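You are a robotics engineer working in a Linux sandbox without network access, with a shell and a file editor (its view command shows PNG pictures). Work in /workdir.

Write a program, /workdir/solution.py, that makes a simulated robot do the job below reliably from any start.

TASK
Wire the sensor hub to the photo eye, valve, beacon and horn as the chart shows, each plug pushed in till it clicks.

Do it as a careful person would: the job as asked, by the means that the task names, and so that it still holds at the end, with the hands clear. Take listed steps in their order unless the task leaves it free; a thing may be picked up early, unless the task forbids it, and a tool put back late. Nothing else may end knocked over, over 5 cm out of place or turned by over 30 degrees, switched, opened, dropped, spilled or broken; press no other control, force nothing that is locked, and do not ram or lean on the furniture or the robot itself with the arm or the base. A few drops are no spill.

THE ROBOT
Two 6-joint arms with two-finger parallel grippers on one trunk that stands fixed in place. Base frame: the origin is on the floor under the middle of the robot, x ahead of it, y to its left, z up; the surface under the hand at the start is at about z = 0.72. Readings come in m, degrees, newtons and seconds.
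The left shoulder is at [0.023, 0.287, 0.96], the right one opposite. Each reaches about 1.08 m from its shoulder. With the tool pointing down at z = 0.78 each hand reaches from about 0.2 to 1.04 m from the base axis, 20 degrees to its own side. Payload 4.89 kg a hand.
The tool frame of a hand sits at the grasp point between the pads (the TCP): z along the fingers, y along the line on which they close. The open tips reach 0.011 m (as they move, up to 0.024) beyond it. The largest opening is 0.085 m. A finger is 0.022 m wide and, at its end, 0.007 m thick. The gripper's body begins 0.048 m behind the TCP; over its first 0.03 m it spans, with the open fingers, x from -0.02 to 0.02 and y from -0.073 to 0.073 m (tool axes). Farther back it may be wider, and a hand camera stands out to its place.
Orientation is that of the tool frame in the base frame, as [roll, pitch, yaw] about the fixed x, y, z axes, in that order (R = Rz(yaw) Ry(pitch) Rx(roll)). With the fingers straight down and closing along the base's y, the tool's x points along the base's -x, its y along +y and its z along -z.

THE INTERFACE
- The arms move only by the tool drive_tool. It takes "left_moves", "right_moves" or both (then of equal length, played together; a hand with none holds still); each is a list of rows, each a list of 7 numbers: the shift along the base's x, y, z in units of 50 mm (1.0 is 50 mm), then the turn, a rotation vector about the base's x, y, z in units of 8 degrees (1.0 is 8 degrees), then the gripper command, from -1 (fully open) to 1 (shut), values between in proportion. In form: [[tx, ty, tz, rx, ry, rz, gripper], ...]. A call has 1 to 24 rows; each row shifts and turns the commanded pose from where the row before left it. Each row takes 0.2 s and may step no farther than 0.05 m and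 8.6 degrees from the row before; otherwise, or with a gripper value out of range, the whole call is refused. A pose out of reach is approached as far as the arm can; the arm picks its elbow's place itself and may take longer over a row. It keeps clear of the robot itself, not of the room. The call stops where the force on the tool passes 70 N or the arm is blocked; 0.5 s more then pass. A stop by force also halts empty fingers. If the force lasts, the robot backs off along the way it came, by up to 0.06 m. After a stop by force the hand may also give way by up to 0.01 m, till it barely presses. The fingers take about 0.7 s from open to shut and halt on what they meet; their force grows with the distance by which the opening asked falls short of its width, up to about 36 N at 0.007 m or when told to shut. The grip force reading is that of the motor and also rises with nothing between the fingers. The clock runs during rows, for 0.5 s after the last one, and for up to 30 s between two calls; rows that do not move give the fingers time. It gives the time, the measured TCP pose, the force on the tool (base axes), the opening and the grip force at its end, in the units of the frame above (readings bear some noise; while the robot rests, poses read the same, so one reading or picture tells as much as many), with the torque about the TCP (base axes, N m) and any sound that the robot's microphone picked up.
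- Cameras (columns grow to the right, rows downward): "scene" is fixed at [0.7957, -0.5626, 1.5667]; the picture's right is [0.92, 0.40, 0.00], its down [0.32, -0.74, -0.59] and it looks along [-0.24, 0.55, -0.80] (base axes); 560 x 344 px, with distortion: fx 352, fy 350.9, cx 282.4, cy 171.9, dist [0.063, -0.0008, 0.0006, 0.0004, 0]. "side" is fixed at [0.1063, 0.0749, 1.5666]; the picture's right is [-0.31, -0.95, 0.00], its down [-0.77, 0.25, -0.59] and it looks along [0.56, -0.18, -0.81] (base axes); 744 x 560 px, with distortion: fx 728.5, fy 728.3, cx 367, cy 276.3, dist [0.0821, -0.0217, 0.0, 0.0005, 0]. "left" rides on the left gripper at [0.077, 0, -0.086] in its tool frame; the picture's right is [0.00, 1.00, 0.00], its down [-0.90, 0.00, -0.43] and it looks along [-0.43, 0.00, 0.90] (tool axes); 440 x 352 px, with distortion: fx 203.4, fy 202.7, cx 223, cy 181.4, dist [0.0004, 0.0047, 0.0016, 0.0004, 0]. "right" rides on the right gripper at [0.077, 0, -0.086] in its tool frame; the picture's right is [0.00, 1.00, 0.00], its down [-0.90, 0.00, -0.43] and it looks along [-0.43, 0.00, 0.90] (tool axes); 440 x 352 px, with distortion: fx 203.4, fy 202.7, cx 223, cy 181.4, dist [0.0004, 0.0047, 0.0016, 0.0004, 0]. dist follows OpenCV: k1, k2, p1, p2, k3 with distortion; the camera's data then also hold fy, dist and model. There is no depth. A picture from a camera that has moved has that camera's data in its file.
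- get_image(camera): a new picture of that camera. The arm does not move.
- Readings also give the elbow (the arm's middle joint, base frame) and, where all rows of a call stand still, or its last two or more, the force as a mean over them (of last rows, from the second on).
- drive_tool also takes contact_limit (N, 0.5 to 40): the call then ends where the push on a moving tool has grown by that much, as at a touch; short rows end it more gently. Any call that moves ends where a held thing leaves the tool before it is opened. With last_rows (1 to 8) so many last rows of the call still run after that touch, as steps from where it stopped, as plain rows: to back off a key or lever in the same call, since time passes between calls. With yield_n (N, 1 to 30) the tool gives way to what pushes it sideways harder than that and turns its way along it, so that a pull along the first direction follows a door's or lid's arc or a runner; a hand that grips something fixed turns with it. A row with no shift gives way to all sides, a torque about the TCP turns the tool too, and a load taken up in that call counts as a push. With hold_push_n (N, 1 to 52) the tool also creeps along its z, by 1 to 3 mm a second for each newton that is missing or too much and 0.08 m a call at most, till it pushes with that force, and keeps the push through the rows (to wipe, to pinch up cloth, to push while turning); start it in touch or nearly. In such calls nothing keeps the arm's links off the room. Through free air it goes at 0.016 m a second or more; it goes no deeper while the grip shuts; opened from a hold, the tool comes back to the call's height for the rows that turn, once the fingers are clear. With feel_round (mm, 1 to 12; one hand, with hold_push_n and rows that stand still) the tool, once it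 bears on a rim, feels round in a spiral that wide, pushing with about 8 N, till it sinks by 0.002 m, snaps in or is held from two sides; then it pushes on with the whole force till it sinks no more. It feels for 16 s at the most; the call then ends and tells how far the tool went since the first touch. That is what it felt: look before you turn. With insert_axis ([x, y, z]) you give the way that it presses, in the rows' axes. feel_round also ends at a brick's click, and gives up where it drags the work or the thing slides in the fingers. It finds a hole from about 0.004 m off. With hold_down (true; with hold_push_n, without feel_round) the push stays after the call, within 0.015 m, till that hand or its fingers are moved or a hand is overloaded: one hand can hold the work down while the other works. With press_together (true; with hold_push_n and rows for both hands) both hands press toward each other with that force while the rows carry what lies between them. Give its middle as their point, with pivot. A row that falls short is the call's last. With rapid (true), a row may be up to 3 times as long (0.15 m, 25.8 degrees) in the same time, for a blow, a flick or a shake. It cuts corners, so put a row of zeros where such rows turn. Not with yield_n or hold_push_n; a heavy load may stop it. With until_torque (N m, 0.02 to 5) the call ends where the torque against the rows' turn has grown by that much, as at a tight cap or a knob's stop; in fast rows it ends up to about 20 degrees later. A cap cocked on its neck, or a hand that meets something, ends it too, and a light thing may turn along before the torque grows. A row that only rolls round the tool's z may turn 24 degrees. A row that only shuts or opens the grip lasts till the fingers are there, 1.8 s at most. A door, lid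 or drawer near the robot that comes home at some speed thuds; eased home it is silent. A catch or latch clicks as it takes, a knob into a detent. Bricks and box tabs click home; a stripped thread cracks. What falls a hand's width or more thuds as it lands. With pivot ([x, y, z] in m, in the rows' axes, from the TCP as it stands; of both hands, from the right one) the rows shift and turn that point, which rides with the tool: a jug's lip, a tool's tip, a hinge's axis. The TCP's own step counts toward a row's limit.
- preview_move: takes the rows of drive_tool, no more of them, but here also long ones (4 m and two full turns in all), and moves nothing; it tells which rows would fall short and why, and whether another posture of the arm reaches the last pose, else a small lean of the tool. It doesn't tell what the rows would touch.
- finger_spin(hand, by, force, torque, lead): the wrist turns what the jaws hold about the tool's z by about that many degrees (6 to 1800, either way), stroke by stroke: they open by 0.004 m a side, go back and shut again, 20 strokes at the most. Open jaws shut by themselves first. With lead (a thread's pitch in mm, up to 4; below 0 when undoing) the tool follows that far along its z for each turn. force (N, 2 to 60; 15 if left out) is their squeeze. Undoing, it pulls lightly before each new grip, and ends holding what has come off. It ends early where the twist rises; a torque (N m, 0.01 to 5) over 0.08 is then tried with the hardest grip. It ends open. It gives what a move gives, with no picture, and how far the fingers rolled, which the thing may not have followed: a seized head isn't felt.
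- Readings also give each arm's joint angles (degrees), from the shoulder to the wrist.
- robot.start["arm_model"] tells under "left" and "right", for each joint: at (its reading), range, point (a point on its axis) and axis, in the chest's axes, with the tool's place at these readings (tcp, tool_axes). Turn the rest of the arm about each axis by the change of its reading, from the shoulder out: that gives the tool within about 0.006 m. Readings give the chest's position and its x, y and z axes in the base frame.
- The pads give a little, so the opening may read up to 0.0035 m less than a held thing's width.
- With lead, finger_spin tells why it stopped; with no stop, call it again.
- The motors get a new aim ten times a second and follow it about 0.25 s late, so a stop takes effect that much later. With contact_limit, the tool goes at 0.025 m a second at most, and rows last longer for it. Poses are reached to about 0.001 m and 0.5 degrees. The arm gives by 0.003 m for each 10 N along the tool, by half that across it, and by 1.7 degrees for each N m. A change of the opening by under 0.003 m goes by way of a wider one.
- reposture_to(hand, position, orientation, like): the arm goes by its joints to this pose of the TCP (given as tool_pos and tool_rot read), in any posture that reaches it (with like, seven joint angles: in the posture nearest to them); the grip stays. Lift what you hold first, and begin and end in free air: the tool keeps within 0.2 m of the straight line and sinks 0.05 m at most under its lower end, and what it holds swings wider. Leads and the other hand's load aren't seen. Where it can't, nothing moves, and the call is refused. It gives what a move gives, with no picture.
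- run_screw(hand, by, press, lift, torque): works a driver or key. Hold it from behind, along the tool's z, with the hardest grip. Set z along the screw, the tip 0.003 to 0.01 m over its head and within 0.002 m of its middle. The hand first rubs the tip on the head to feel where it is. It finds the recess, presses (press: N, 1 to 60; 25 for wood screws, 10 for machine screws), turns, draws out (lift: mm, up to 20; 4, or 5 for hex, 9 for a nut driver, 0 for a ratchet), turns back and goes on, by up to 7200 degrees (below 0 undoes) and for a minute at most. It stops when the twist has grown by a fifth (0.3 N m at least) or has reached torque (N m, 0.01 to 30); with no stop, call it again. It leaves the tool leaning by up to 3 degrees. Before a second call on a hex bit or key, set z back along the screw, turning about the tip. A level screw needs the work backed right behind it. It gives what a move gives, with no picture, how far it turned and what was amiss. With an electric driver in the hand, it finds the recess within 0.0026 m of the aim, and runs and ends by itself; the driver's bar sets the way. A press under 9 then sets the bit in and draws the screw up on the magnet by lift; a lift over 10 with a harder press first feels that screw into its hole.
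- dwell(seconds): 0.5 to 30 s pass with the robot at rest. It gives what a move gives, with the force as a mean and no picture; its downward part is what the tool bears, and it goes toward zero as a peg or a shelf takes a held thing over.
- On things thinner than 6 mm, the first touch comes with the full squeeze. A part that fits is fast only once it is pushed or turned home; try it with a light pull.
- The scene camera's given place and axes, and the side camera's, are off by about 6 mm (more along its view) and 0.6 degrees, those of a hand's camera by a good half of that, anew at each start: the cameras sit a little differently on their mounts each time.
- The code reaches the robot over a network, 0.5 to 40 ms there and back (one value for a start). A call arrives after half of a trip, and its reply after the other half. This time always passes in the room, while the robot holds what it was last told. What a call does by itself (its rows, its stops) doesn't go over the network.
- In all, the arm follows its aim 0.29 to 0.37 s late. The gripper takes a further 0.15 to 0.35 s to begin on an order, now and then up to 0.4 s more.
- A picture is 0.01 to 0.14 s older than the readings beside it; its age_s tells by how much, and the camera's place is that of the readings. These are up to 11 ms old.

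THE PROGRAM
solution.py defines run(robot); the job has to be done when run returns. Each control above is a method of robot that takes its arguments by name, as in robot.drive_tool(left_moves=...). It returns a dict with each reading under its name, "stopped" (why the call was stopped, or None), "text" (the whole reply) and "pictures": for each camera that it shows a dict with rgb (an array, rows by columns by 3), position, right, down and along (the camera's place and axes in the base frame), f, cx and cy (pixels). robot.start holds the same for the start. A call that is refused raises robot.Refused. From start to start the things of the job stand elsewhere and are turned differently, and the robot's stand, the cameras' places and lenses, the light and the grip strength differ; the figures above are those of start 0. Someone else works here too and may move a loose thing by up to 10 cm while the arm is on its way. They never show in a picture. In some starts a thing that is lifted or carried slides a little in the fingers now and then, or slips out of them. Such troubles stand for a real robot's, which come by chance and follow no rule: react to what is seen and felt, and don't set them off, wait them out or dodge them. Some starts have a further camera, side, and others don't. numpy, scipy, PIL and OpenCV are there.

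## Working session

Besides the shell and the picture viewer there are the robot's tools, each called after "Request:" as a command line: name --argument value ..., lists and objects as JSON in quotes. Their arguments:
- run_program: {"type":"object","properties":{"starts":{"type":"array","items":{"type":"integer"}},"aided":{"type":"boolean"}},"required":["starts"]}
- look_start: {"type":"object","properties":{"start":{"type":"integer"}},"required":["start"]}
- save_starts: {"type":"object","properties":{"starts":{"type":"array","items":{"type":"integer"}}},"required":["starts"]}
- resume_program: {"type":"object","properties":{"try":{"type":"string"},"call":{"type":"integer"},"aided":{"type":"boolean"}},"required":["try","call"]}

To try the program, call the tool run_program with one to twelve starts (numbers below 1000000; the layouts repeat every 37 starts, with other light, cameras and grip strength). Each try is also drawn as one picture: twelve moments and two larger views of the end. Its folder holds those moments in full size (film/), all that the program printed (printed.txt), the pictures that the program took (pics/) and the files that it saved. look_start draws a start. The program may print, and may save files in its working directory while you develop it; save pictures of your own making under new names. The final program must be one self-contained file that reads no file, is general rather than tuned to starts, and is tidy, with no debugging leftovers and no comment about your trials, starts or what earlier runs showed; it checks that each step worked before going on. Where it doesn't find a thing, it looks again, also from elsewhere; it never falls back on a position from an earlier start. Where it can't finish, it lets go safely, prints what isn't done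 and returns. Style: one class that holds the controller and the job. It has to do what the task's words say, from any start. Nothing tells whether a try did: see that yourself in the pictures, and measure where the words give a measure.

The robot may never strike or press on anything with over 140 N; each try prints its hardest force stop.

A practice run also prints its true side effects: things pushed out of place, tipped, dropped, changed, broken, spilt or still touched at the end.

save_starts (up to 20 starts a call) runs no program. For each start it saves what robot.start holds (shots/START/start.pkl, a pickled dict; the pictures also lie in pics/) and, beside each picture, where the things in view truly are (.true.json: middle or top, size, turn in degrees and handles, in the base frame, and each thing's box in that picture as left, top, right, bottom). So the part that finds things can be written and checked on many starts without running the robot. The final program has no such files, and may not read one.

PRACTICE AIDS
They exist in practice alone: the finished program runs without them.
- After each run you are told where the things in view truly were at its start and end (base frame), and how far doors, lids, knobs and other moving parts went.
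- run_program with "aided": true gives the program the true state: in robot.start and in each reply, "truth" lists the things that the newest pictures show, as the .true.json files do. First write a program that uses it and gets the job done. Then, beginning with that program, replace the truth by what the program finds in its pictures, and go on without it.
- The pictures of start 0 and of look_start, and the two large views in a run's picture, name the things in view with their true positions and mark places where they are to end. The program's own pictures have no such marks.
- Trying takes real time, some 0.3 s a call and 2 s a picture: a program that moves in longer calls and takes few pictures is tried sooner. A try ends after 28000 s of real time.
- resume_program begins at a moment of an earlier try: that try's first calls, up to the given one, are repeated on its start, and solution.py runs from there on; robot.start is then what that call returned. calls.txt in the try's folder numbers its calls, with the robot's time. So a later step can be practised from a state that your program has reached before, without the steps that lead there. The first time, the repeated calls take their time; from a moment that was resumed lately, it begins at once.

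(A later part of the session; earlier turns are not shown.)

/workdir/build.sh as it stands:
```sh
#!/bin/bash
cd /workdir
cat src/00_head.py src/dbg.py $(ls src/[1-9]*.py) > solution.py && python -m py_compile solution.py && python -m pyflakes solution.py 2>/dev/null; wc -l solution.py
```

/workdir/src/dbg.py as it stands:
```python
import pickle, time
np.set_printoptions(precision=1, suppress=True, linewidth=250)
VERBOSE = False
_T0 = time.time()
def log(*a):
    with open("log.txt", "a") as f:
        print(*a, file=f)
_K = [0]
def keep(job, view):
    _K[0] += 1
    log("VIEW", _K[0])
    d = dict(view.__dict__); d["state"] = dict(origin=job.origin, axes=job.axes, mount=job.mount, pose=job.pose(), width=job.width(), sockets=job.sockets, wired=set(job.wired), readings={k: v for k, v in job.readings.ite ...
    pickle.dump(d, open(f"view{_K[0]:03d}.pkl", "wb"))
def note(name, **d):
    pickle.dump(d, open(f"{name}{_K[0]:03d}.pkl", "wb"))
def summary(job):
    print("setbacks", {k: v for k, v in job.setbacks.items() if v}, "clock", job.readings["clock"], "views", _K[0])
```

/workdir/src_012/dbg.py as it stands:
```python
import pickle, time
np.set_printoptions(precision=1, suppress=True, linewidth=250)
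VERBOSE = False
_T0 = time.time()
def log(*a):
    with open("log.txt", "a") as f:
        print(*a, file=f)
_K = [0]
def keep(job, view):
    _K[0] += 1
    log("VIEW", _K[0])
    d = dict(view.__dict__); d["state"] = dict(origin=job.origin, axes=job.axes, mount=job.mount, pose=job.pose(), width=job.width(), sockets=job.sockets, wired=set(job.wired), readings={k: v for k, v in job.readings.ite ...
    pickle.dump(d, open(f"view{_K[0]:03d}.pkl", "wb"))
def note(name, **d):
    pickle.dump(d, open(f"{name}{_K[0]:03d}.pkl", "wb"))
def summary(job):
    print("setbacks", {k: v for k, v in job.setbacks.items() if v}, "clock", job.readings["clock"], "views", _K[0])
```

View /tmp/a.png

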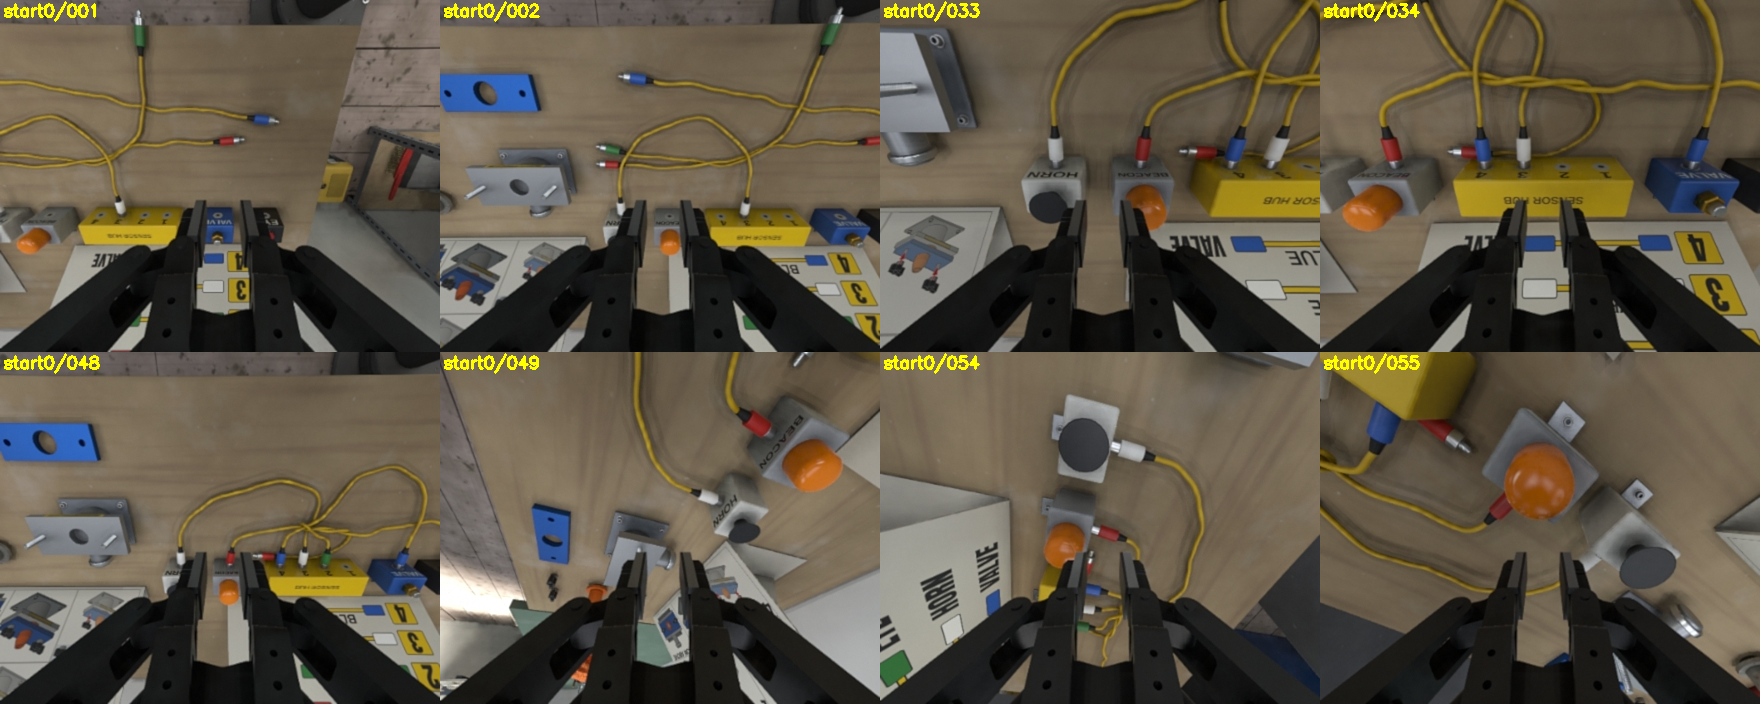

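```bash
cd /workdir && ./build.sh && wc -l solution.py src/*.py && cat src/00_head.py
```

```text
1453 solution.py
  1453 solution.py
   213 src/00_head.py
   166 src/10_motion.py
   167 src/20_row.py
   120 src/30_plugs.py
   140 src/35_seek.py
   232 src/40_plan.py
   266 src/50_act.py
   130 src/60_job.py
    19 src/dbg.py
    16 src/t_stage1.py
  2922 total
"""Wire the sensor hub to the photo eye, valve, beacon and horn.

All planning is done in the bench frame: its origin is at the foot of the
hub's front face, x runs to the right along the row of devices, y points into
their faces and z up. Lengths are in metres and angles in degrees.
"""
from functools import lru_cache
from itertools import islice, product
from types import SimpleNamespace

import cv2
import numpy as np
from scipy import ndimage
from scipy.optimize import least_squares
from scipy.spatial.transform import Rotation
from scipy.special import expit

# The wiring chart: colour of the plugs -> (hub port, device).
CHART = {"red": ("port 1", "beacon"), "green": ("port 2", "eye"),
         "white": ("port 3", "horn"), "blue": ("port 4", "valve")}

# The row of devices: the place of each socket along it.
SOCKETS = {"eye": -0.250, "valve": -0.160, "port 1": -0.063, "port 2": -0.021,
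           "port 3": 0.021, "port 4": 0.063, "beacon": 0.160, "horn": 0.250}
SOCKET_HEIGHT = 0.030
BOX_HEIGHT, BOX_DEPTH = 0.058, 0.044

# What stands on the bench beside the leads, as boxes (x0, x1, y0, y1, z0, z1).
FITTINGS = {
    name: [(SOCKETS[name] - 0.0275, SOCKETS[name] + 0.0275, 0, BOX_DEPTH, 0, BOX_HEIGHT),
           (SOCKETS[name] - 0.018, SOCKETS[name] + 0.018, 0.004, 0.04, BOX_HEIGHT, top)]
    for name, top in (("eye", 0.066), ("valve", 0.086), ("beacon", 0.094), ("horn", 0.088))}
FITTINGS["hub"] = [(-0.085, 0.085, 0, BOX_DEPTH, 0, BOX_HEIGHT)]
FITTINGS["jig"] = [(0.340, 0.460, -0.124, -0.035, 0, 0.010), (0.360, 0.440, -0.120, 0, 0, 0.051),
                   (0.328, 0.472, -0.114, -0.046, 0.051, 0.062),
                   (0.340, 0.460, -0.085, -0.076, 0.062, 0.094)]
FITTINGS["plate"] = [(0.366, 0.510, -0.240, -0.188, 0, 0.010)]
FITTINGS["charts"] = [(-0.5, 0.7, 0.045, 0.4, 0, 0.06), (-0.5, 0.7, 0.07, 0.4, 0.06, 0.12),
                      (-0.5, 0.7, 0.10, 0.4, 0.12, 0.28)]
# The fittings that share a colour with some part of a lead.
LOOKALIKES = {"red": ("eye",), "green": (), "blue": ("valve", "plate"),
              "white": ("beacon", "horn", "jig"), "boot": ("eye", "valve", "jig"),
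              "cable": ("hub", "beacon", "jig")}
TABLE_Z = 0.72
TABLE_CORNER = np.array([-0.36, -0.30])  # its left and its front edge
PLAN_CORNER, PLAN_CELL, PLAN_SHAPE = np.array([-0.42, -0.36]), 0.001, (420, 880)

# A plug along its axis, from the middle of its coloured body.
BOOT_END, BODY_HALF, NUT_END, PIN_END = -0.023, 0.0124, 0.022, 0.031
PLUG_RADIUS, CABLE_RADIUS, CABLE_LENGTH = 0.007, 0.0025, 0.39
HANGING_LENGTH = 0.12  # how far a lead that runs over an edge is taken to hang down
BOOT_RADII = (0.0035, 0.0055)
SEATED = 0.019  # from a socket's face to the middle of the plug in it

FINGER_REACH = 0.0238  # how far the nearly shut fingertips stand beyond the TCP
MAX_OPENING, PLUG_OPENING, CABLE_OPENING = 0.085, 0.022, 0.014
# Where a plug can be held to shift it (body, nut, pin, boot): how far behind its middle, and the opening.
PLUG_HOLDS = [(0.0, PLUG_OPENING), (-0.0245, 0.020), (-0.0345, 0.012), (0.027, 0.018)]
CAMERA_IN_TOOL = np.array([0.077, 0.0, -0.086])
# Views of the bench: the spot (x, y), the camera's heading, its slope and its distance.
OVERVIEWS = [(-0.17, -0.12, 90, 72, 0.36), (0.17, -0.12, 90, 72, 0.36)]
SEARCH_VIEWS = [(-0.28, -0.06, 150, 60, 0.30), (-0.10, -0.01, 90, 60, 0.26), (0.0, -0.24, 90, 70, 0.30),
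                (0.10, -0.01, 90, 60, 0.26), (0.30, -0.06, 20, 50, 0.30)]
UP = np.array([0.0, 0.0, 1.0])
INWARD = np.array([0.0, 1.0, 0.0])


def direction(heading, pitch=0.0):
    """Unit vector with this heading that rises by this pitch."""
    h, p = np.radians(heading), np.radians(pitch)
    return np.array([np.cos(h) * np.cos(p), np.sin(h) * np.cos(p), np.sin(p)])


def turn(axes, angles):
    return Rotation.from_euler(axes, angles, degrees=True).as_matrix()


def attitude(heading, lean=0.0, roll=0.0):
    """Tool axes with the fingers down and the camera behind the heading.

    Lean swings the fingers forward; roll turns the hand about the heading.
    """
    return turn("ZXY", [heading, roll, -lean]) @ np.diag([-1.0, 1.0, -1.0])


def bearing(vectors):
    return np.degrees(np.arctan2(vectors[..., 1], vectors[..., 0]))


def wrap(angle):
    return (angle + 180.0) % 360.0 - 180.0


def ramp(value, low, high):
    """0 at low, 1 at high, linear between."""
    return np.clip((value - low) / (high - low), 0.0, 1.0)


def corners(box):
    return np.array([(x, y, z) for x in box[:2] for y in box[2:4] for z in box[4:]])


def project(view, points):
    """Pixels of points in a view."""
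    c = (np.asarray(points) - view.position) @ view.axes.T
    depth = np.maximum(c[..., 2], 1e-3)
    x, y = c[..., 0] / depth, c[..., 1] / depth
    k1, k2, p1, p2, k3 = view.dist
    r2 = np.minimum(x * x + y * y, 3.0)
    gain = 1 + r2 * (k1 + r2 * (k2 + r2 * k3))
    xd = x * gain + 2 * p1 * x * y + p2 * (r2 + 2 * x * x)
    yd = y * gain + p1 * (r2 + 2 * y * y) + 2 * p2 * x * y
    return np.stack([view.lens[0, 0] * xd + view.lens[0, 2],
                     view.lens[1, 1] * yd + view.lens[1, 2]], axis=-1)


def rays_of(view, pixels):
    """Unit rays through a list of pixels."""
    flat = cv2.undistortPoints(np.asarray(pixels, float).reshape(-1, 1, 2), view.lens, view.dist)
    rays = np.c_[flat.reshape(-1, 2), np.ones(len(flat))] @ view.axes
    return rays / np.linalg.norm(rays, axis=1, keepdims=True)


def sample(view, image, points, outside=0.0):
    """Values of an image of this view at points, given as rows by columns by 3."""
    pixels = project(view, points).astype(np.float32)
    return cv2.remap(image, pixels, None, cv2.INTER_LINEAR,
                     borderMode=cv2.BORDER_CONSTANT, borderValue=(outside,) * 4)


def lattice(origin, across, down, columns, rows):
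    """Points origin + column * across + row * down."""
    return (np.asarray(origin) + np.arange(columns)[None, :, None] * np.asarray(across)
            + np.arange(rows)[:, None, None] * np.asarray(down))


def silhouette(view, solids):
    """Mask of the pixels that convex solids, given by their corners, cover."""
    mask = np.zeros(view.rgb.shape[:2], np.uint8)
    for solid in solids:
        parts = np.linspace(0, 1, 9)[:, None, None, None]
        points = (solid[:, None] * parts + solid * (1 - parts)).reshape(-1, 3)
        points = points[(points - view.position) @ view.axes[2] > 0.01]
        if len(points):
            pixels = np.round(np.clip(project(view, points), -4000, 4000) * 16).astype(np.int32)
            cv2.fillConvexPoly(mask, cv2.convexHull(pixels), 1, shift=4)
    return mask


def hand_boxes(opening):
    """The hand as boxes in the tool frame; the first four are pads and their backs."""
    s = opening / 2
    dz = np.sqrt(0.0575 ** 2 - (s - 0.0057) ** 2) - 0.0573
    half = [(-0.011, 0.011, s, s + 0.007, dz - 0.014, dz + FINGER_REACH),
            (-0.007, 0.007, s + 0.007, s + 0.0135, dz - 0.020, dz + 0.017),
            (-0.014, 0.014, s, s + 0.016, dz - 0.040, dz - 0.014),
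            (-0.014, 0.014, s + 0.016, s + 0.031, dz - 0.036, dz - 0.021),
            (-0.014, 0.014, s + 0.016, min(s + 0.041, 0.073), -0.052, dz - 0.036),
            (-0.020, 0.020, min(s, 0.008), s + 0.014, -0.090, dz - 0.040),
            (-0.010, 0.010, 0.0, 0.073, -0.100, -0.051)]
    boxes = [box for x0, x1, y0, y1, z0, z1 in half
             for box in ((x0, x1, y0, y1, z0, z1), (x0, x1, -y1, -y0, z0, z1))]
    return boxes + [(-0.038, 0.038, -0.040, 0.040, -0.200, -0.100),
                    (-0.057, -0.032, -0.015, 0.015, -0.125, -0.083),
                    (0.038, 0.100, -0.015, 0.015, -0.130, -0.083)]


@lru_cache(maxsize=None)
def hand_points(opening):
    """Points all over the hand's surface, in the tool frame."""
    points = []
    for box in hand_boxes(opening):
        ticks = [np.linspace(low, high, int((high - low) / 0.007) + 2)
                 for low, high in zip(box[0::2], box[1::2])]
        grid = np.stack(np.meshgrid(*ticks), axis=-1).reshape(-1, 3)
        points.append(grid[((grid == box[0::2]) | (grid == box[1::2])).any(axis=1)])
    return np.concatenate(points)


def on_plan(plan, points):
    """Values of a plan of the bench under points."""
    cells = (np.asarray(points)[..., :2] - PLAN_CORNER) / PLAN_CELL
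    return ndimage.map_coordinates(plan, np.moveaxis(cells[..., ::-1], -1, 0), order=1)


def draw_on_plan(plan, points, width, value):
    cells = np.round((np.asarray(points)[:, :2] - PLAN_CORNER) / PLAN_CELL).astype(np.int32)
    cv2.polylines(plan, [cells], False, value, int(width / PLAN_CELL))


def plug_cover(eye, rays, centre, axis, blur):
    """How much the cable, the boot, the coloured body and the metal nose fill each ray."""
    offset, slope = eye - centre, rays @ axis
    sine = np.sqrt(np.maximum(1 - slope ** 2, 1e-4))
    aside = np.abs(rays @ np.cross(offset, axis)) / sine
    along = (offset @ axis - (rays @ offset) * slope) / sine ** 2

    def cylinder(first, last, radius):
        chord = np.abs(slope) * np.sqrt(np.maximum(radius ** 2 - aside ** 2, 0))
        inside = np.minimum(along - first, last - along) * sine + chord
        return expit(np.minimum(radius - aside, inside) / blur)

    taper = np.interp(along, (BOOT_END, -BODY_HALF), BOOT_RADII)
    parts = [cylinder(-0.1, BOOT_END, CABLE_RADIUS), cylinder(BOOT_END, -BODY_HALF, taper),
             cylinder(-BODY_HALF, BODY_HALF, PLUG_RADIUS),
             np.maximum(cylinder(BODY_HALF, NUT_END, 0.006), cylinder(NUT_END, PIN_END, 0.0023))]
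    shown = list(parts)
    for i, joint in enumerate((BOOT_END, -BODY_HALF, BODY_HALF)):
        front, back = (i, i + 1) if offset @ axis < joint else (i + 1, i)
        shown[back] = np.minimum(shown[back], 1 - parts[front])
    return shown
```

```bash
cd /workdir && cat src/10_motion.py src/20_row.py src/dbg.py
```

```text
class Wiring:
    """The controller and the job."""

    def __init__(self, robot):
        self.robot = robot
        self.readings = dict(robot.start)
        self.hand = "right"
        self.origin = np.array([0.0, 0.0, TABLE_Z])  # of the bench frame
        self.axes = np.eye(3)                        # its axes, as columns
        self.mount = np.zeros(6)                     # error of the hand camera's mount
        self.sockets = {name: np.array([x, 0.0, SOCKET_HEIGHT])
                        for name, x in SOCKETS.items()}
        self.aim = {hand: self.measured(hand) for hand in ("left", "right")}
        self.opening = {"left": MAX_OPENING, "right": MAX_OPENING}
        self.sounds = ""
        self.popped = False                          # a plug was heard to leave its socket
        self.wired = set()                           # sockets whose plugs have clicked
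        self.searched = None                         # which were wired at the last wide search
        self.setbacks = {name: 0 for name in SOCKETS}
        self.attempts = []                           # (place, kind) of what has failed there

    def tried(self, kind, place, within=0.01):
        """How often this kind of step has failed near a place."""
        return sum(kind == other and np.linalg.norm((place - spot)[:2]) < within
                   for spot, other in self.attempts)

    # ------------------------------------------------------------------ moving

    def measured(self, hand):
        """Place and axes of a tool in the base frame."""
        return (np.array(self.readings[f"{hand}_tool_pos"], float),
                turn("xyz", self.readings[f"{hand}_tool_rot"]))

    def pose(self):
        """Place and axes of the working tool in the bench frame."""
        place, axes = self.measured(self.hand)
        return (place - self.origin) @ self.axes, self.axes.T @ axes

    def force(self):
        return np.array(self.readings[f"{self.hand}_wrist_force"]) @ self.axes

    def width(self):
        return self.readings[f"{self.hand}_width"]

    def listen(self, reply):
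        heard = " ".join(line for line in reply["text"].splitlines() if line.startswith("heard"))
        self.sounds += heard
        self.popped |= "pop" in heard

    def drive(self, steps, **options):
        """Play steps (shift, rotation vector; base frame); returns why they stopped."""
        grip = 1 - 2 * self.opening[self.hand] / MAX_OPENING
        rows = [[float(v) for v in (*(shift / 0.05), *(spin / 8), grip)]
                for shift, spin in steps]
        for first in range(0, len(rows), 24):
            reply = self.robot.drive_tool(
                **{f"{self.hand}_moves": rows[first:first + 24]}, **options)
            self.readings.update(reply)
            self.listen(reply)
            log("drive", reply["clock"], self.pose()[0] * 1000, self.force(), self.width(), (reply["stopped"] or "")[:70], [l for l in reply["text"].splitlines() if not l.startswith(("left", "right", "clock", "chest", "stopped"))] or "")  #DBG
            if reply["stopped"]:
                return reply["stopped"]
        return None

    def follow(self, poses, pace=0.045, rest=0, **options):
        """Move through poses of the bench frame; returns why the hand stopped short.

        The aim, which the rows are counted from, is drawn toward the measured
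        pose after each move, so that the arm's standing errors are taken out.
        """
        place, axes = self.aim[self.hand]
        steps = []
        for to_place, to_axes in poses:
            to_place, to_axes = self.origin + self.axes @ to_place, self.axes @ to_axes
            shift = to_place - place
            spin = Rotation.from_matrix(to_axes @ axes.T).as_rotvec(degrees=True)
            count = int(np.ceil(max(np.linalg.norm(shift) / pace,
                                    np.linalg.norm(spin) / 8.4, 1e-6)))
            steps += [(shift / count, spin / count)] * count
            place, axes = to_place, to_axes
        stopped = self.drive(steps + [(np.zeros(3), np.zeros(3))] * rest, **options)
        at_place, at_axes = self.measured(self.hand)
        slant = Rotation.from_matrix(at_axes @ axes.T)
        off = np.linalg.norm(at_place - place)
        if np.linalg.norm(self.force()) > 3 and not stopped:
            self.aim[self.hand] = place, axes
        else:
            pull = 1.0 if stopped or off > 0.003 else 0.4
            twist = 1.0 if slant.magnitude() > np.radians(1.5) else 0.3
            self.aim[self.hand] = (
                place + pull * (at_place - place),
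                Rotation.from_rotvec(twist * slant.as_rotvec()).as_matrix() @ axes)
        return stopped

    def move(self, place, axes, **options):
        return self.follow([(place, axes)], **options)

    def set_opening(self, opening):
        if opening != self.opening[self.hand]:
            self.opening[self.hand] = opening
            self.drive([(np.zeros(3), np.zeros(3))])

    def heading(self):
        """Heading of the working tool, unwrapped about the way that its arm points."""
        place, axes = self.pose()
        return self.unwrapped(place, np.degrees(np.arctan2(-axes[0, 1], axes[1, 1])))

    def unwrapped(self, place, heading):
        """The heading, within half a turn of the way that the arm points there."""
        away = place - self.shoulder(self.hand)
        outward = np.degrees(np.arctan2(away[1], away[0]))
        return outward + wrap(heading - outward)

    def shoulder(self, hand):
        point = self.robot.start["arm_model"][hand]["point"][0]
        base = np.add(self.robot.start["chest position"], point)
        return (base - self.origin) @ self.axes

    def arm_margin(self, place, axes, hand=None):
        """How much farther the arm could stretch at this pose; below 0 it is out of reach."""
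        hand = hand or self.hand
        side = 1.0 if hand == "right" else -1.0
        upper_and_fore, offset, knuckle, tool = 0.817, 0.134, 0.1, 0.242
        wrist = place - tool * axes[:, 2] - self.shoulder(hand)
        out = np.hypot(wrist[0], wrist[1])
        if out < 0.3:
            return -1.0
        swing = np.degrees(np.arctan2(wrist[1], wrist[0]) - side * np.arcsin(offset / out))
        across = direction(swing + 90)
        link = np.cross(axes[:, 2], across)
        link /= np.linalg.norm(link)
        roll = np.degrees(np.arctan2(link @ axes[:, 1], -link @ axes[:, 0]))
        if abs(roll) > 165:
            return -1.0
        return upper_and_fore - np.linalg.norm(wrist - knuckle * link - side * offset * across)

    def travel(self, place, heading, lean=0.0, roll=0.0, over=0.13, **options):
        """Go to a pose by way of a height, turning the wrist the way that its joint allows."""
        start, axes = self.pose()
        first, last = self.heading(), self.unwrapped(place, heading)
        high = max(over, min(start[2], place[2]))
        raised = np.append(start[:2], max(high, start[2]))
        above = np.append(place[:2], max(high, place[2]))
        goal = attitude(last, lean, roll)
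        tilts = Rotation.from_matrix([turn("z", -first) @ axes, turn("z", -last) @ goal])
        change = (tilts[1] * tilts[0].inv()).as_rotvec()
        count = int(np.ceil(max(np.linalg.norm(above - raised) / options.get("pace", 0.045),
                                abs(last - first) / 7.0,
                                np.degrees(np.linalg.norm(change)) / 4.5, 1e-6)))
        poses = [(raised, axes)] if raised[2] > start[2] + 0.002 else []
        for part in np.linspace(0, 1, count + 1)[1:]:
            tilt = (Rotation.from_rotvec(part * change) * tilts[0]).as_matrix()
            poses.append((raised + part * (above - raised),
                          turn("z", first + part * (last - first)) @ tilt))
        if above[2] > place[2]:
            poses.append((place, goal))
        return self.follow(poses, **options)

    def park(self):
        """Raise the hand and draw it back toward its shoulder."""
        place, axes = self.pose()
        place[2] = max(place[2], 0.46)
        shoulder = self.shoulder(self.hand)
        forward = self.axes.T @ np.array([0.27, 0.0, 0.0])
        self.follow([(place, axes), (np.append((shoulder + forward)[:2], place[2]), axes)])

    # ----------------------------------------------------------------- looking

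    def view_of(self, picture, mount=None):
        """A picture with its camera's place in the bench frame."""
        view = SimpleNamespace(
            picture=picture, rgb=picture["rgb"],
            lens=np.array([[picture["f"], 0, picture["cx"]],
                           [0, picture.get("fy", picture["f"]), picture["cy"]], [0, 0, 1.0]]),
            dist=np.array(picture.get("dist", np.zeros(5)), float))
        self.place_view(view, np.zeros(6) if mount is None else mount)
        return view

    def place_view(self, view, mount):
        picture = view.picture
        axes = np.array([picture["right"], picture["down"], picture["along"]], float)
        view.position = (picture["position"] + mount[:3] @ axes - self.origin) @ self.axes
        view.axes = Rotation.from_rotvec(mount[3:]).as_matrix() @ axes @ self.axes

    def look(self):
        """A new view from the working hand; view.clear marks what the hand does not hide."""
        reply = self.robot.get_image(camera=self.hand)
        self.listen(reply)
        log("LOOKHEARD", reply["text"]) if "heard" in reply["text"] else 0  #DBG
        view = self.view_of(reply["pictures"][self.hand], self.mount)
        place, axes = self.pose()
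        parts = [place + corners(box) @ axes.T for box in hand_boxes(self.width())[:-3]]
        view.clear = 1 - cv2.dilate(silhouette(view, parts), np.ones((5, 5), np.uint8))
        keep(self, view)  #DBG
        return view

    def look_at(self, spot, heading, slope, distance):
        """A view of a spot from this far, looking along the heading and down by the slope."""
        lean = 90 - slope - 17
        camera = spot - distance * direction(heading, -slope)
        self.travel(camera - attitude(heading, lean) @ CAMERA_IN_TOOL, heading, lean, rest=2)
        return self.look()

    # ---------------------------------------------------------- finding the row

    def row_in(self, picture):
        """Best match (score, origin, heading) of the devices' coloured tops in a picture."""
        view = self.view_of(picture)
        rgb = view.rgb.astype(np.float32) + 4
        cast = np.median(rgb.reshape(-1, 3), axis=0) / np.float32([1.1, 1.0, 0.9])
        red, green, blue = np.log(rgb / cast).transpose(2, 0, 1)
        cues = np.dstack([
            ramp(green - blue, 0.55, 0.9) * ramp(red - green, 0.55, 0.4) * ramp(red - green, -0.1, 0),
            ramp(blue - red, 0.15, 0.5),
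            ramp(red - green, 0.4, 0.6) * ramp(green - blue, 0.4, 0.8)]).astype(np.float32)
        cell = 0.005
        points = lattice([0.1, -1.0, TABLE_Z + BOX_HEIGHT], [cell, 0, 0], [0, cell, 0], 240, 400)
        plan = cv2.blur(sample(view, cues, (points - self.origin) @ self.axes), (3, 3))
        rows, columns = np.nonzero(cv2.blur(plan[..., 0], (5, 5)) > 0.6)
        pattern = [  # weight, cue, places from the middle of the hub's top
            (2.0, 0, [(x, y) for x in np.linspace(-0.075, 0.075, 7) for y in (-0.014, 0, 0.014)]),
            (-0.5, 0, [(x, y) for x in (-0.1, 0.1) for y in (-0.012, 0.012)]
             + [(x, 0.034) for x in (-0.06, -0.02, 0.02, 0.06)]),
            (1.0, 1, [(SOCKETS["valve"] + x, y) for x in (-0.018, 0.018) for y in (-0.013, 0.013)]),
            (1.0, 2, [(SOCKETS["beacon"] + x, y) for x in (-0.006, 0.006) for y in (-0.006, 0.006)])]
        best = (0.0, None, None)
        for heading in range(-180, 180, 2) if len(rows) else ():
            axes = turn("z", heading)
            score = 0
            for weight, cue, places in pattern:
                step = np.round(np.array(places) @ axes[:2, :2].T / cell).astype(int)
                score = score + weight * plan[np.clip(rows[:, None] + step[:, 1], 0, 399),
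                                              np.clip(columns[:, None] + step[:, 0], 0, 239),
                                              cue].mean(axis=1)
            i = score.argmax()
            if score[i] > best[0]:
                top = points[rows[i], columns[i]]
                best = (score[i], top - axes @ [0, BOX_DEPTH / 2, BOX_HEIGHT], heading)
        return best

    def hole_scores(self, view, spot, wide, high):
        """How much each place of the faces, round about a spot, looks like a socket."""
        cell = 0.0005
        columns, rows = int(wide / cell) + 17, int(high / cell) + 17
        points = lattice(spot - cell * np.array([columns, 0, rows]), [cell, 0, 0], [0, 0, cell],
                         2 * columns + 1, 2 * rows + 1)
        grey = np.log(sample(view, view.rgb.astype(np.float32).mean(axis=2), points) + 8)
        seen = sample(view, view.clear.astype(np.float32), points)
        radius = np.hypot(*np.mgrid[-17:18, -17:18]) * cell
        hole, ring = ramp(radius, 0.0036, 0.0026), ramp(abs(radius - 0.0064), 0.002, 0.001)

        def mean(image, weights):
            return cv2.filter2D(image, -1, (weights / weights.sum()).astype(np.float32))

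        level = mean(grey, ring)
        spread = np.sqrt(np.maximum(mean(grey * grey, ring) - level ** 2, 0))
        score = (level - mean(grey, hole) - spread) * (mean(seen, ring) > 0.99)
        return score[17:-17, 17:-17], points[17:-17, 17:-17]

    def hole_in(self, view, spot, reach):
        """Pixel of the socket within reach of a spot, or None."""
        score, points = self.hole_scores(view, spot, reach, reach)
        row, column = np.unravel_index(score.argmax(), score.shape)
        if score[row, column] < 0.2 or not 1 < min(row, column) <= max(row, column) < len(score) - 2:
            return None
        peak = np.s_[max(row - 4, 0):row + 5, max(column - 4, 0):column + 5]
        weights = np.maximum(score[peak] - 0.8 * score[row, column], 0)
        return project(view, np.tensordot(weights, points[peak], 2) / weights.sum())

    def fit_row(self, sightings):
        """Fit the bench frame, the camera's mount and the sockets to (view, socket, pixel)s."""
        views = list({id(view): view for view, _, _ in sightings}.values())
        heading = np.arctan2(self.axes[1, 0], self.axes[0, 0])
        nominal = np.array([(x, 0, SOCKET_HEIGHT) for x in SOCKETS.values()])
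        pixels = np.array([pixel for _, _, pixel in sightings])

        def misfit(p):
            self.origin, self.axes, self.mount = p[:3], turn("z", np.degrees(p[3])), p[4:10]
            self.sockets = dict(zip(SOCKETS, nominal + p[10:].reshape(-1, 3)))
            for view in views:
                self.place_view(view, self.mount)
            seen = np.array([project(view, self.sockets[name]) for view, name, _ in sightings])
            errors = (seen - pixels) / 0.25
            errors /= (1 + (errors ** 2).sum(axis=1, keepdims=True) / 9) ** 0.25
            return np.r_[errors.ravel(), (p[2] - TABLE_Z) / 0.002, p[4:7] / 0.004,
                         p[7:10] / 0.007, p[10:] / 0.0005]

        guess = np.r_[self.origin, heading, self.mount, np.zeros(nominal.size)]
        errors = misfit(least_squares(misfit, guess, x_scale=0.001).x)
        return 0.25 * np.median(np.linalg.norm(errors[:pixels.size].reshape(-1, 2), axis=1))

    def match_row(self, view):
        """Shift and turn the bench frame till all its sockets meet holes in the view."""
        score, points = self.hole_scores(view, SOCKET_HEIGHT * UP, 0.32, 0.06)
        score = cv2.blur(cv2.dilate(np.clip(score, 0, 0.8), np.ones((5, 7), np.uint8)), (3, 3))
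        shifts = lattice([-0.045, -0.045, 0], [0.001, 0, 0], [0, 0.0015, 0], 91, 61).reshape(-1, 3)
        sockets = np.array(list(self.sockets.values()))
        best = (-1.0, None, None)
        for angle in np.arange(-7, 7.1, 0.4):
            rays = shifts[:, None] + sockets @ turn("z", angle).T - view.position
            spots = view.position - rays * (view.position[1] / rays[..., 1:2])
            cells = np.round((spots - points[0, 0]) / 0.0005).astype(int)
            total = score[np.clip(cells[..., 2], 0, score.shape[0] - 1),
                          np.clip(cells[..., 0], 0, score.shape[1] - 1)].sum(axis=1)
            if total.max() > best[0]:
                best = (total.max(), shifts[total.argmax()], angle)
        self.origin = self.origin + self.axes @ best[1]
        self.axes = self.axes @ turn("z", best[2])
        self.place_view(view, self.mount)
        log("match", best)  #DBG

    def measure_row(self):
        """Sight the sockets from several sides; returns whether they fit the row."""
        view = self.look_at(SOCKET_HEIGHT * UP, 90, 45, 0.32)
        self.match_row(view)
        sightings = []
        for x, heading, slope, distance in (
                (None, 0, 0, 0), (0.12, 120, 52, 0.21), (0.19, 65, 38, 0.20), (0.0, 90, 33, 0.18),
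                (-0.12, 60, 52, 0.21), (-0.19, 115, 40, 0.20)):
            if x is not None:
                view = self.look_at(np.array([x, 0, SOCKET_HEIGHT]), heading, slope, distance)
            for name, spot in self.sockets.items():
                away = view.position - spot
                if -away[1] > 0.4 * np.linalg.norm(away):
                    pixel = self.hole_in(view, spot, 0.009)
                    if pixel is not None:
                        sightings.append((view, name, pixel))
            if len(sightings) < 5:
                return False
            error = self.fit_row(sightings)
            log("fit", len(sightings), error, self.origin * 1000, self.mount * 1000)  #DBG
        return len(sightings) >= 16 and error < 0.6

import pickle, time
np.set_printoptions(precision=1, suppress=True, linewidth=250)
VERBOSE = False
_T0 = time.time()
def log(*a):
    with open("log.txt", "a") as f:
        print(*a, file=f)
_K = [0]
def keep(job, view):
    _K[0] += 1
    log("VIEW", _K[0])
    d = dict(view.__dict__); d["state"] = dict(origin=job.origin, axes=job.axes, mount=job.mount, pose=job.pose(), width=job.width(), sockets=job.sockets, wired=set(job.wired), readings={k: v for k, v in job.readings.items() if k not in ("pictures",)})
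    pickle.dump(d, open(f"view{_K[0]:03d}.pkl", "wb"))
def note(name, **d):
    pickle.dump(d, open(f"{name}{_K[0]:03d}.pkl", "wb"))
def summary(job):
    print("setbacks", {k: v for k, v in job.setbacks.items() if v}, "clock", job.readings["clock"], "views", _K[0])
```

```bash
cd /workdir && cat src/30_plugs.py src/35_seek.py
```

```text
    # ------------------------------------------------------- finding the leads

    def add_cues(self, view):
        """Per pixel, how much it looks like each part of a lead, and whether that tells."""
        rgb = view.rgb.astype(np.float32)
        bench = lattice([-0.34, -0.29, 0], [0.005, 0, 0], [0, 0.005, 0], 132, 56)
        seen = sample(view, view.clear.astype(np.float32), bench) > 0.99
        wood = np.median(sample(view, rgb, bench)[seen] if seen.any() else rgb[view.clear > 0], axis=0)
        red, green, blue = np.log(rgb / wood + 0.04).transpose(2, 0, 1)
        warm, yellow, light = red - green, green - blue, (red + green + blue) / 3
        cues = {"red": ramp(warm, 0.15, 0.65) * ramp(yellow, 0.35, 0.15),
                "green": ramp(-warm, 0.15, 0.5) * ramp(yellow, -0.2, -0.05),
                "blue": ramp(-yellow, 0.25, 0.6) * ramp(-warm, 0.1, 0.25),
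                "white": (ramp(-yellow, 0.04, 0.17) * ramp(-yellow, 0.5, 0.38)
                          * ramp(warm, 0.15, 0.05) * ramp(light, -0.15, 0.25)),
                "boot": (ramp(light, -0.45, -0.95) * ramp(abs(warm + 0.1), 0.4, 0.25)
                         * ramp(abs(yellow + 0.1), 0.4, 0.25)),
                "cable": ramp(yellow, 0.15, 0.55) * ramp(abs(warm), 0.35, 0.22)}
        view.known, view.cues = {}, {}
        for part, cue in cues.items():
            alike = silhouette(view, [corners(box) for name in LOOKALIKES[part]
                                      for box in FITTINGS[name]])
            known = view.clear * (1 - cv2.dilate(alike, np.ones((3, 3), np.uint8)))
            view.known[part] = known.astype(np.float32)
            view.cues[part] = (cue * known).astype(np.float32)

    def plan_of(self, views, part, height):
        """A cue seen from above at a height, weighted toward the near and steep views."""
        points = lattice([*PLAN_CORNER, height], [PLAN_CELL, 0, 0], [0, PLAN_CELL, 0], *PLAN_SHAPE[::-1])
        total = weight = 0
        for view in views:
            distance = np.linalg.norm(points - view.position, axis=2)
            trust = (0.2 / distance) ** 4 * (view.position[2] / distance) ** 8
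            total = total + trust * sample(view, view.cues[part], points)
            weight = weight + trust * sample(view, view.known[part], points)
        return (total / np.maximum(weight, 1e-12)).astype(np.float32)

    def plugs_in(self, view, colour):
        """The plugs of a colour that lie on the bench in a view, the best match first."""
        plan = self.plan_of([view], colour, PLUG_RADIUS)
        for socket in self.wired.intersection(CHART[colour]):
            ends = self.sockets[socket] - np.outer([0.0, SEATED + BODY_HALF], INWARD)
            rays = ends - view.position
            draw_on_plan(plan, view.position + rays * (PLUG_RADIUS - view.position[2]) / rays[:, 2:], 0.024, 0)
        blobs = cv2.GaussianBlur(plan, (0, 0), 4) - cv2.GaussianBlur(plan, (0, 0), 14)
        peaks = (blobs >= cv2.dilate(blobs, np.ones((21, 21), np.uint8))) & (blobs > 0.2)
        pattern = [  # weight, part, places along and across a plug
            (1.0, colour, [(x, y) for x in (-0.009, -0.003, 0.003, 0.009) for y in (-0.003, 0.003)]),
            (-1.0, colour, [(x, y) for x in (-0.009, 0, 0.009) for y in (-0.014, 0.014)]
             + [(-0.02, 0), (-0.026, 0), (0.038, 0)]),
            (1.0, "boot", [(x, 0) for x in (-0.015, -0.0175, -0.02)]),
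            (0.5, "cable", [(x, 0) for x in (-0.027, -0.031, -0.035)])]
        shifts = lattice([-0.009, -0.009, 0], [0.0015, 0, 0], [0, 0.0015, 0], 13, 13).reshape(-1, 3)
        headings = np.arange(0, 360, 10)
        plugs = []
        spots = sorted(zip(-blobs[peaks], *np.nonzero(peaks)))[:12]
        for _, row, column in spots:
            centres = np.append(PLAN_CORNER + PLAN_CELL * np.array([column, row]), PLUG_RADIUS) + shifts
            score = 0
            for weight, part, places in pattern:
                turned = np.c_[places, np.zeros(len(places))] @ turn("z", headings[:, None]).transpose(0, 2, 1)
                points = (centres[:, None, None] + turned).reshape(-1, len(places), 3)
                score = score + weight * sample(view, view.cues[part], points).mean(axis=1)
            i, j = divmod(score.argmax(), len(headings))
            if score.max() > 0.75:
                plug = self.fit_plug([view], colour, centres[i], headings[j], spread=(0.02, 0.0005, 0.5))
                if plug.match > 0.4 and all(np.linalg.norm(plug.centre - other.centre) > 0.012
                                             for other in plugs):
                    plugs.append(plug)
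                log("  cand", colour, centres[i] * 1000, headings[j], round(float(score.max()), 2), round(plug.match, 2)) if VERBOSE else 0  #DBG
        return sorted(plugs, key=lambda plug: -plug.match)

    def plug_pixels(self, view, colour, centre, axis):
        """Rays round a plug in a view, with their cues and weights for each part."""
        ends = project(view, [centre + (BOOT_END + 0.004) * axis, centre + BODY_HALF * axis])
        scale = view.lens[0, 0] / np.linalg.norm(centre - view.position)
        mask = np.zeros(view.clear.shape, np.uint8)
        cv2.line(mask, *(tuple(end) for end in np.clip(np.round(ends), -999, 999).astype(int).tolist()),
                 1, int(0.027 * scale) + 2)
        inside = np.nonzero(mask & view.clear)
        if len(inside[0]) < 30:
            return None
        cues = np.array([view.cues[part][inside] for part in ("cable", "boot", colour)])
        weights = np.array([view.known[part][inside] for part in ("cable", "boot", colour)])
        weights[1:] *= 1 - cues[0]
        return SimpleNamespace(eye=view.position, rays=rays_of(view, np.c_[inside[::-1]]),
                               pixel=1 / scale, cues=cues, weights=weights * [[0.7], [0.5], [1.0]])

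    def fit_plug(self, views, colour, centre, heading, pitch=0.0, spread=(0.02, 0.01, 15.0)):
        """Fit a plug to views. Spread is the doubt in the guess: level, in height and in pitch."""
        guess = np.r_[centre, heading, pitch]
        doubt = np.array([spread[0], spread[0], spread[1], 1000 * spread[0], spread[2]])

        def compare(p, patch, blur):
            *parts, nose = plug_cover(patch.eye, patch.rays, p[:3], direction(*p[3:]),
                                      blur * patch.pixel)
            weights = patch.weights * (1 - np.outer([0, 1, colour == "white"], nose))
            return weights * parts, weights * patch.cues

        def misfit(p, patches, blur):
            return np.concatenate([np.subtract(*compare(p, patch, blur)).ravel() for patch in patches]
                                  + [0.7 * (p - guess) / doubt])

        p = guess
        for blur in (1.0, 0.45):
            patches = [self.plug_pixels(view, colour, p[:3], direction(*p[3:])) for view in views]
            patches = [patch for patch in patches if patch]
            p = least_squares(misfit, p, args=(patches, blur), x_scale=[0.001] * 3 + [3, 3],
                              max_nfev=15, xtol=1e-4, ftol=1e-3).x
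        matches = []
        for patch in patches:
            model, cues = compare(p, patch, blur)
            _, boot, body = 2 * (model * cues).sum(axis=1) / ((model ** 2 + cues ** 2).sum(axis=1) + 0.5)
            _, boot_seen, seen = model.sum(axis=1) * patch.pixel ** 2 / (4 * BODY_HALF * PLUG_RADIUS)
            boot = max(boot, 0.5 * ramp(boot_seen, 0.08, 0.03))
            matches.append(body ** 2 * np.sqrt(boot) * ramp(seen, 0.15, 0.4))
        match = np.mean(matches) if matches else 0.0
        return SimpleNamespace(colour=colour, centre=p[:3], heading=p[3], pitch=p[4],
                               axis=direction(*p[3:]), match=float(match))

    def look_near(self, spot, heading, slopes):
        """A close view of a spot, from as near this heading as the arm and the fittings allow."""
        for swing, slope, distance in product((0, 20, -20, 45, -45, 70, -70, 110, -110),
                                              slopes, (0.185, 0.21, 0.24)):
            axes = attitude(heading + swing, 73 - slope)
            place = spot - distance * direction(heading + swing, -slope) - axes @ CAMERA_IN_TOOL
            if (place[2] > 0.09 and self.arm_margin(place, axes) > 0.012
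                    and self.clearance(place, axes) > 0.012):
                break
        else:
            heading, swing, slope, distance = bearing(spot - self.shoulder(self.hand)), 0, 45, 0.32
        view = self.look_at(spot, heading + swing, slope, distance)
        self.add_cues(view)
        return view

    def survey(self, stations):
        """Views of the bench from stations (x, y, heading, slope, distance), the nearer end first."""
        x = self.pose()[0][0]
        views = [self.look_at(np.array([*station[:2], 0]), *station[2:])
                 for station in sorted(stations, reverse=bool(x > 0))]
        for view in views:
            self.add_cues(view)
        return views

    def loose_in(self, views):
        """The plugs that are not yet seated, by colour."""
        loose = {}
        for colour, sockets in CHART.items():
            wanted = len(set(sockets) - self.wired)
            found = [plug for view in views if wanted for plug in self.plugs_in(view, colour)
                     if (plug.centre[:2] - TABLE_CORNER).min() > -0.03]
            for plug in found:
                plug.match -= 0.15 * self.tried("look", plug.centre, 0.015)
            loose[colour] = []
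            for plug in sorted(found, key=lambda plug: -plug.match):
                if len(loose[colour]) < wanted and plug.match > 0.4 and all(
                        np.linalg.norm(plug.centre - other.centre) > 0.014
                        or abs(wrap(plug.heading - other.heading)) > 40 for other in loose[colour]):
                    loose[colour].append(plug)
        log("survey", [(p.colour, (p.centre[:2] * 1000).round().tolist(), round(p.heading), round(p.match, 2)) for ps in loose.values() for p in ps])  #DBG
        return loose

    def inspect(self, plug):
        """The plug as close views show it, whether two of them agree on it, and those views."""
        side = 70 * np.sign(wrap(90 - plug.heading) or 1)
        views, sights = [], []
        for swing in (side, 0, -side):
            views.append(self.look_near(plug.centre, plug.heading + swing,
                                        (48, 58, 68) if swing else (68, 58, 48)))
            near = [(np.linalg.norm(other.centre - plug.centre), other, views[-1])
                    for other in self.plugs_in(views[-1], plug.colour)]
            sights += [sight[1:] for sight in sorted(near, key=lambda sight: sight[0])[:1] if sight[0] < 0.04]
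            if len(sights) == 2:
                break
        else:
            return (sights[0][0] if sights else plug), False, views
        (first, one), (second, two) = sights
        rays = first.centre - one.position, second.centre - two.position
        steps = np.linalg.lstsq(np.c_[rays[0], -rays[1]], two.position - one.position, rcond=None)[0]
        found = self.fit_plug([one, two], plug.colour, two.position + steps[1] * rays[1], second.heading)
        log("inspect", found.colour, found.centre * 1000, round(found.heading, 1), round(found.pitch, 1), round(found.match, 2))  #DBG
        if found.centre[2] < PLUG_RADIUS + (0.0032 if plug.colour == "white" else 0.0023) and abs(found.pitch) < 8:
            found = self.fit_plug([one, two], plug.colour, np.append(found.centre[:2], PLUG_RADIUS),
                                  found.heading, spread=(0.02, 0.00002, 0.02))
            log("  flat", found.centre * 1000, round(found.heading, 1), round(found.pitch, 1), round(found.match, 2))  #DBG
        return (found, True, views) if found.match > 0.4 else (second, False, views)

    def covered(self, plug, views):
        """Whether a cable lies across the plug's body."""
        across = np.cross(UP, plug.axis)
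        top = lattice(plug.centre + PLUG_RADIUS * UP - 0.012 * plug.axis - 0.003 * across,
                      0.003 * across, 0.001 * plug.axis, 3, 25)
        return all(sample(view, view.cues["cable"], top).max() > 0.5 for view in views)

    def trace(self, cables, plug):
        """Points along the cable behind a plug, 5 mm apart, in a plan of the cables."""
        ridge = cv2.GaussianBlur(cables, (0, 0), 1.5)
        paths = (plug.centre + BOOT_END * plug.axis)[None, None]
        headings, scores = np.array([plug.heading + 180]), np.zeros(1)
        bends = np.array([-15, -8, -3, 0, 3, 8, 15])
        for _ in range(34):
            turned = (headings[:, None] + bends).ravel()
            angles = np.radians(turned)
            ends = paths[:, -1].repeat(len(bends), axis=0) + 0.005 * np.c_[
                np.cos(angles), np.sin(angles), 0 * angles]
            totals = (scores[:, None] - 0.002 * bends ** 2).ravel() + on_plan(ridge, ends)
            order = np.argsort(-totals)
            keys = np.round(np.c_[ends[order, :2] / 0.001, turned[order] / 4])
            kept = order[np.sort(np.unique(keys, axis=0, return_index=True)[1])[:120]]
            paths = np.concatenate([paths[kept // len(bends)], ends[kept, None]], axis=1)
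            headings, scores = turned[kept], totals[kept]
        return paths[0] * [1, 1, 0]

    def neighbours(self, plug, views, others):
        """The other loose plugs; those near this one as close views show them."""
        near = [other for some in self.loose_in(views).values() for other in some
                if np.linalg.norm(other.centre - plug.centre) < 0.09
                and (other.colour != plug.colour or np.linalg.norm(other.centre - plug.centre) > 0.03)]
        near = [self.fit_plug(views, other.colour, other.centre, other.heading, spread=(0.02, 0.002, 3.0))
                for other in near]
        near = [other for other in near if other.match > 0.25]
        return near + [other for other in others if not any(
            seen.colour == other.colour and np.linalg.norm(seen.centre - other.centre) < 0.03 for seen in near)]

    def room_among(self, plugs, taken=0):
        """A plan of the distance to the nearest plug, or to what else is taken."""
        taken = np.zeros(PLAN_SHAPE, np.uint8) + taken
        for plug, (ends, width) in product(plugs, (((-0.019, 0), 0.009), ((-0.006, 0.016), 0.014),
                                                   ((0, 0.029), 0.005))):
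            draw_on_plan(taken, plug.centre + np.outer(ends, plug.axis), width, 1)
        return np.minimum(cv2.distanceTransform(1 - taken, cv2.DIST_L2, 5) * PLAN_CELL, 0.1)

    def lead_of(self, plug, views, others):
        """The cable behind a plug: its path, and plans of all cables and of the room beside it."""
        cables = self.plan_of(views, "cable", 0.003)
        path = self.trace(cables, plug)
        taken = (cables > 0.4).astype(np.uint8)
        draw_on_plan(taken, path, 0.009, 0)
        taken = cv2.morphologyEx(taken, cv2.MORPH_OPEN, np.ones((2, 2), np.uint8))
        return SimpleNamespace(path=path, cables=cables, room=self.room_among(others, taken),
                               plug_room=self.room_among(others))

    def overhang(self, views):
        """A stand-in plug where a cable runs over an edge of the table, or None."""
        cables = cv2.GaussianBlur(self.plan_of(views, "cable", 0.003), (0, 0), 1)
        corner = np.append(TABLE_CORNER + 0.008, 0)
        best = (0.5, None, None)
        for outward, edge in ((270, lattice(corner, [0.002, 0, 0], 0, 380, 1)[0]),
                              (180, lattice(corner, [0, 0.002, 0], 0, 160, 1)[0])):
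            for heading in range(outward - 70, outward + 71, 5):
                stretches = edge[:, None] - np.outer(np.linspace(0, 0.035, 8), direction(heading))
                scores = on_plan(cables, stretches).mean(axis=1)
                if scores.max() > best[0]:
                    best = (scores.max(), edge[scores.argmax()], heading)
        _, spot, heading = best
        if spot is None:
            return None
        return SimpleNamespace(centre=spot - BOOT_END * direction(heading), heading=heading,
                               axis=direction(heading))
```

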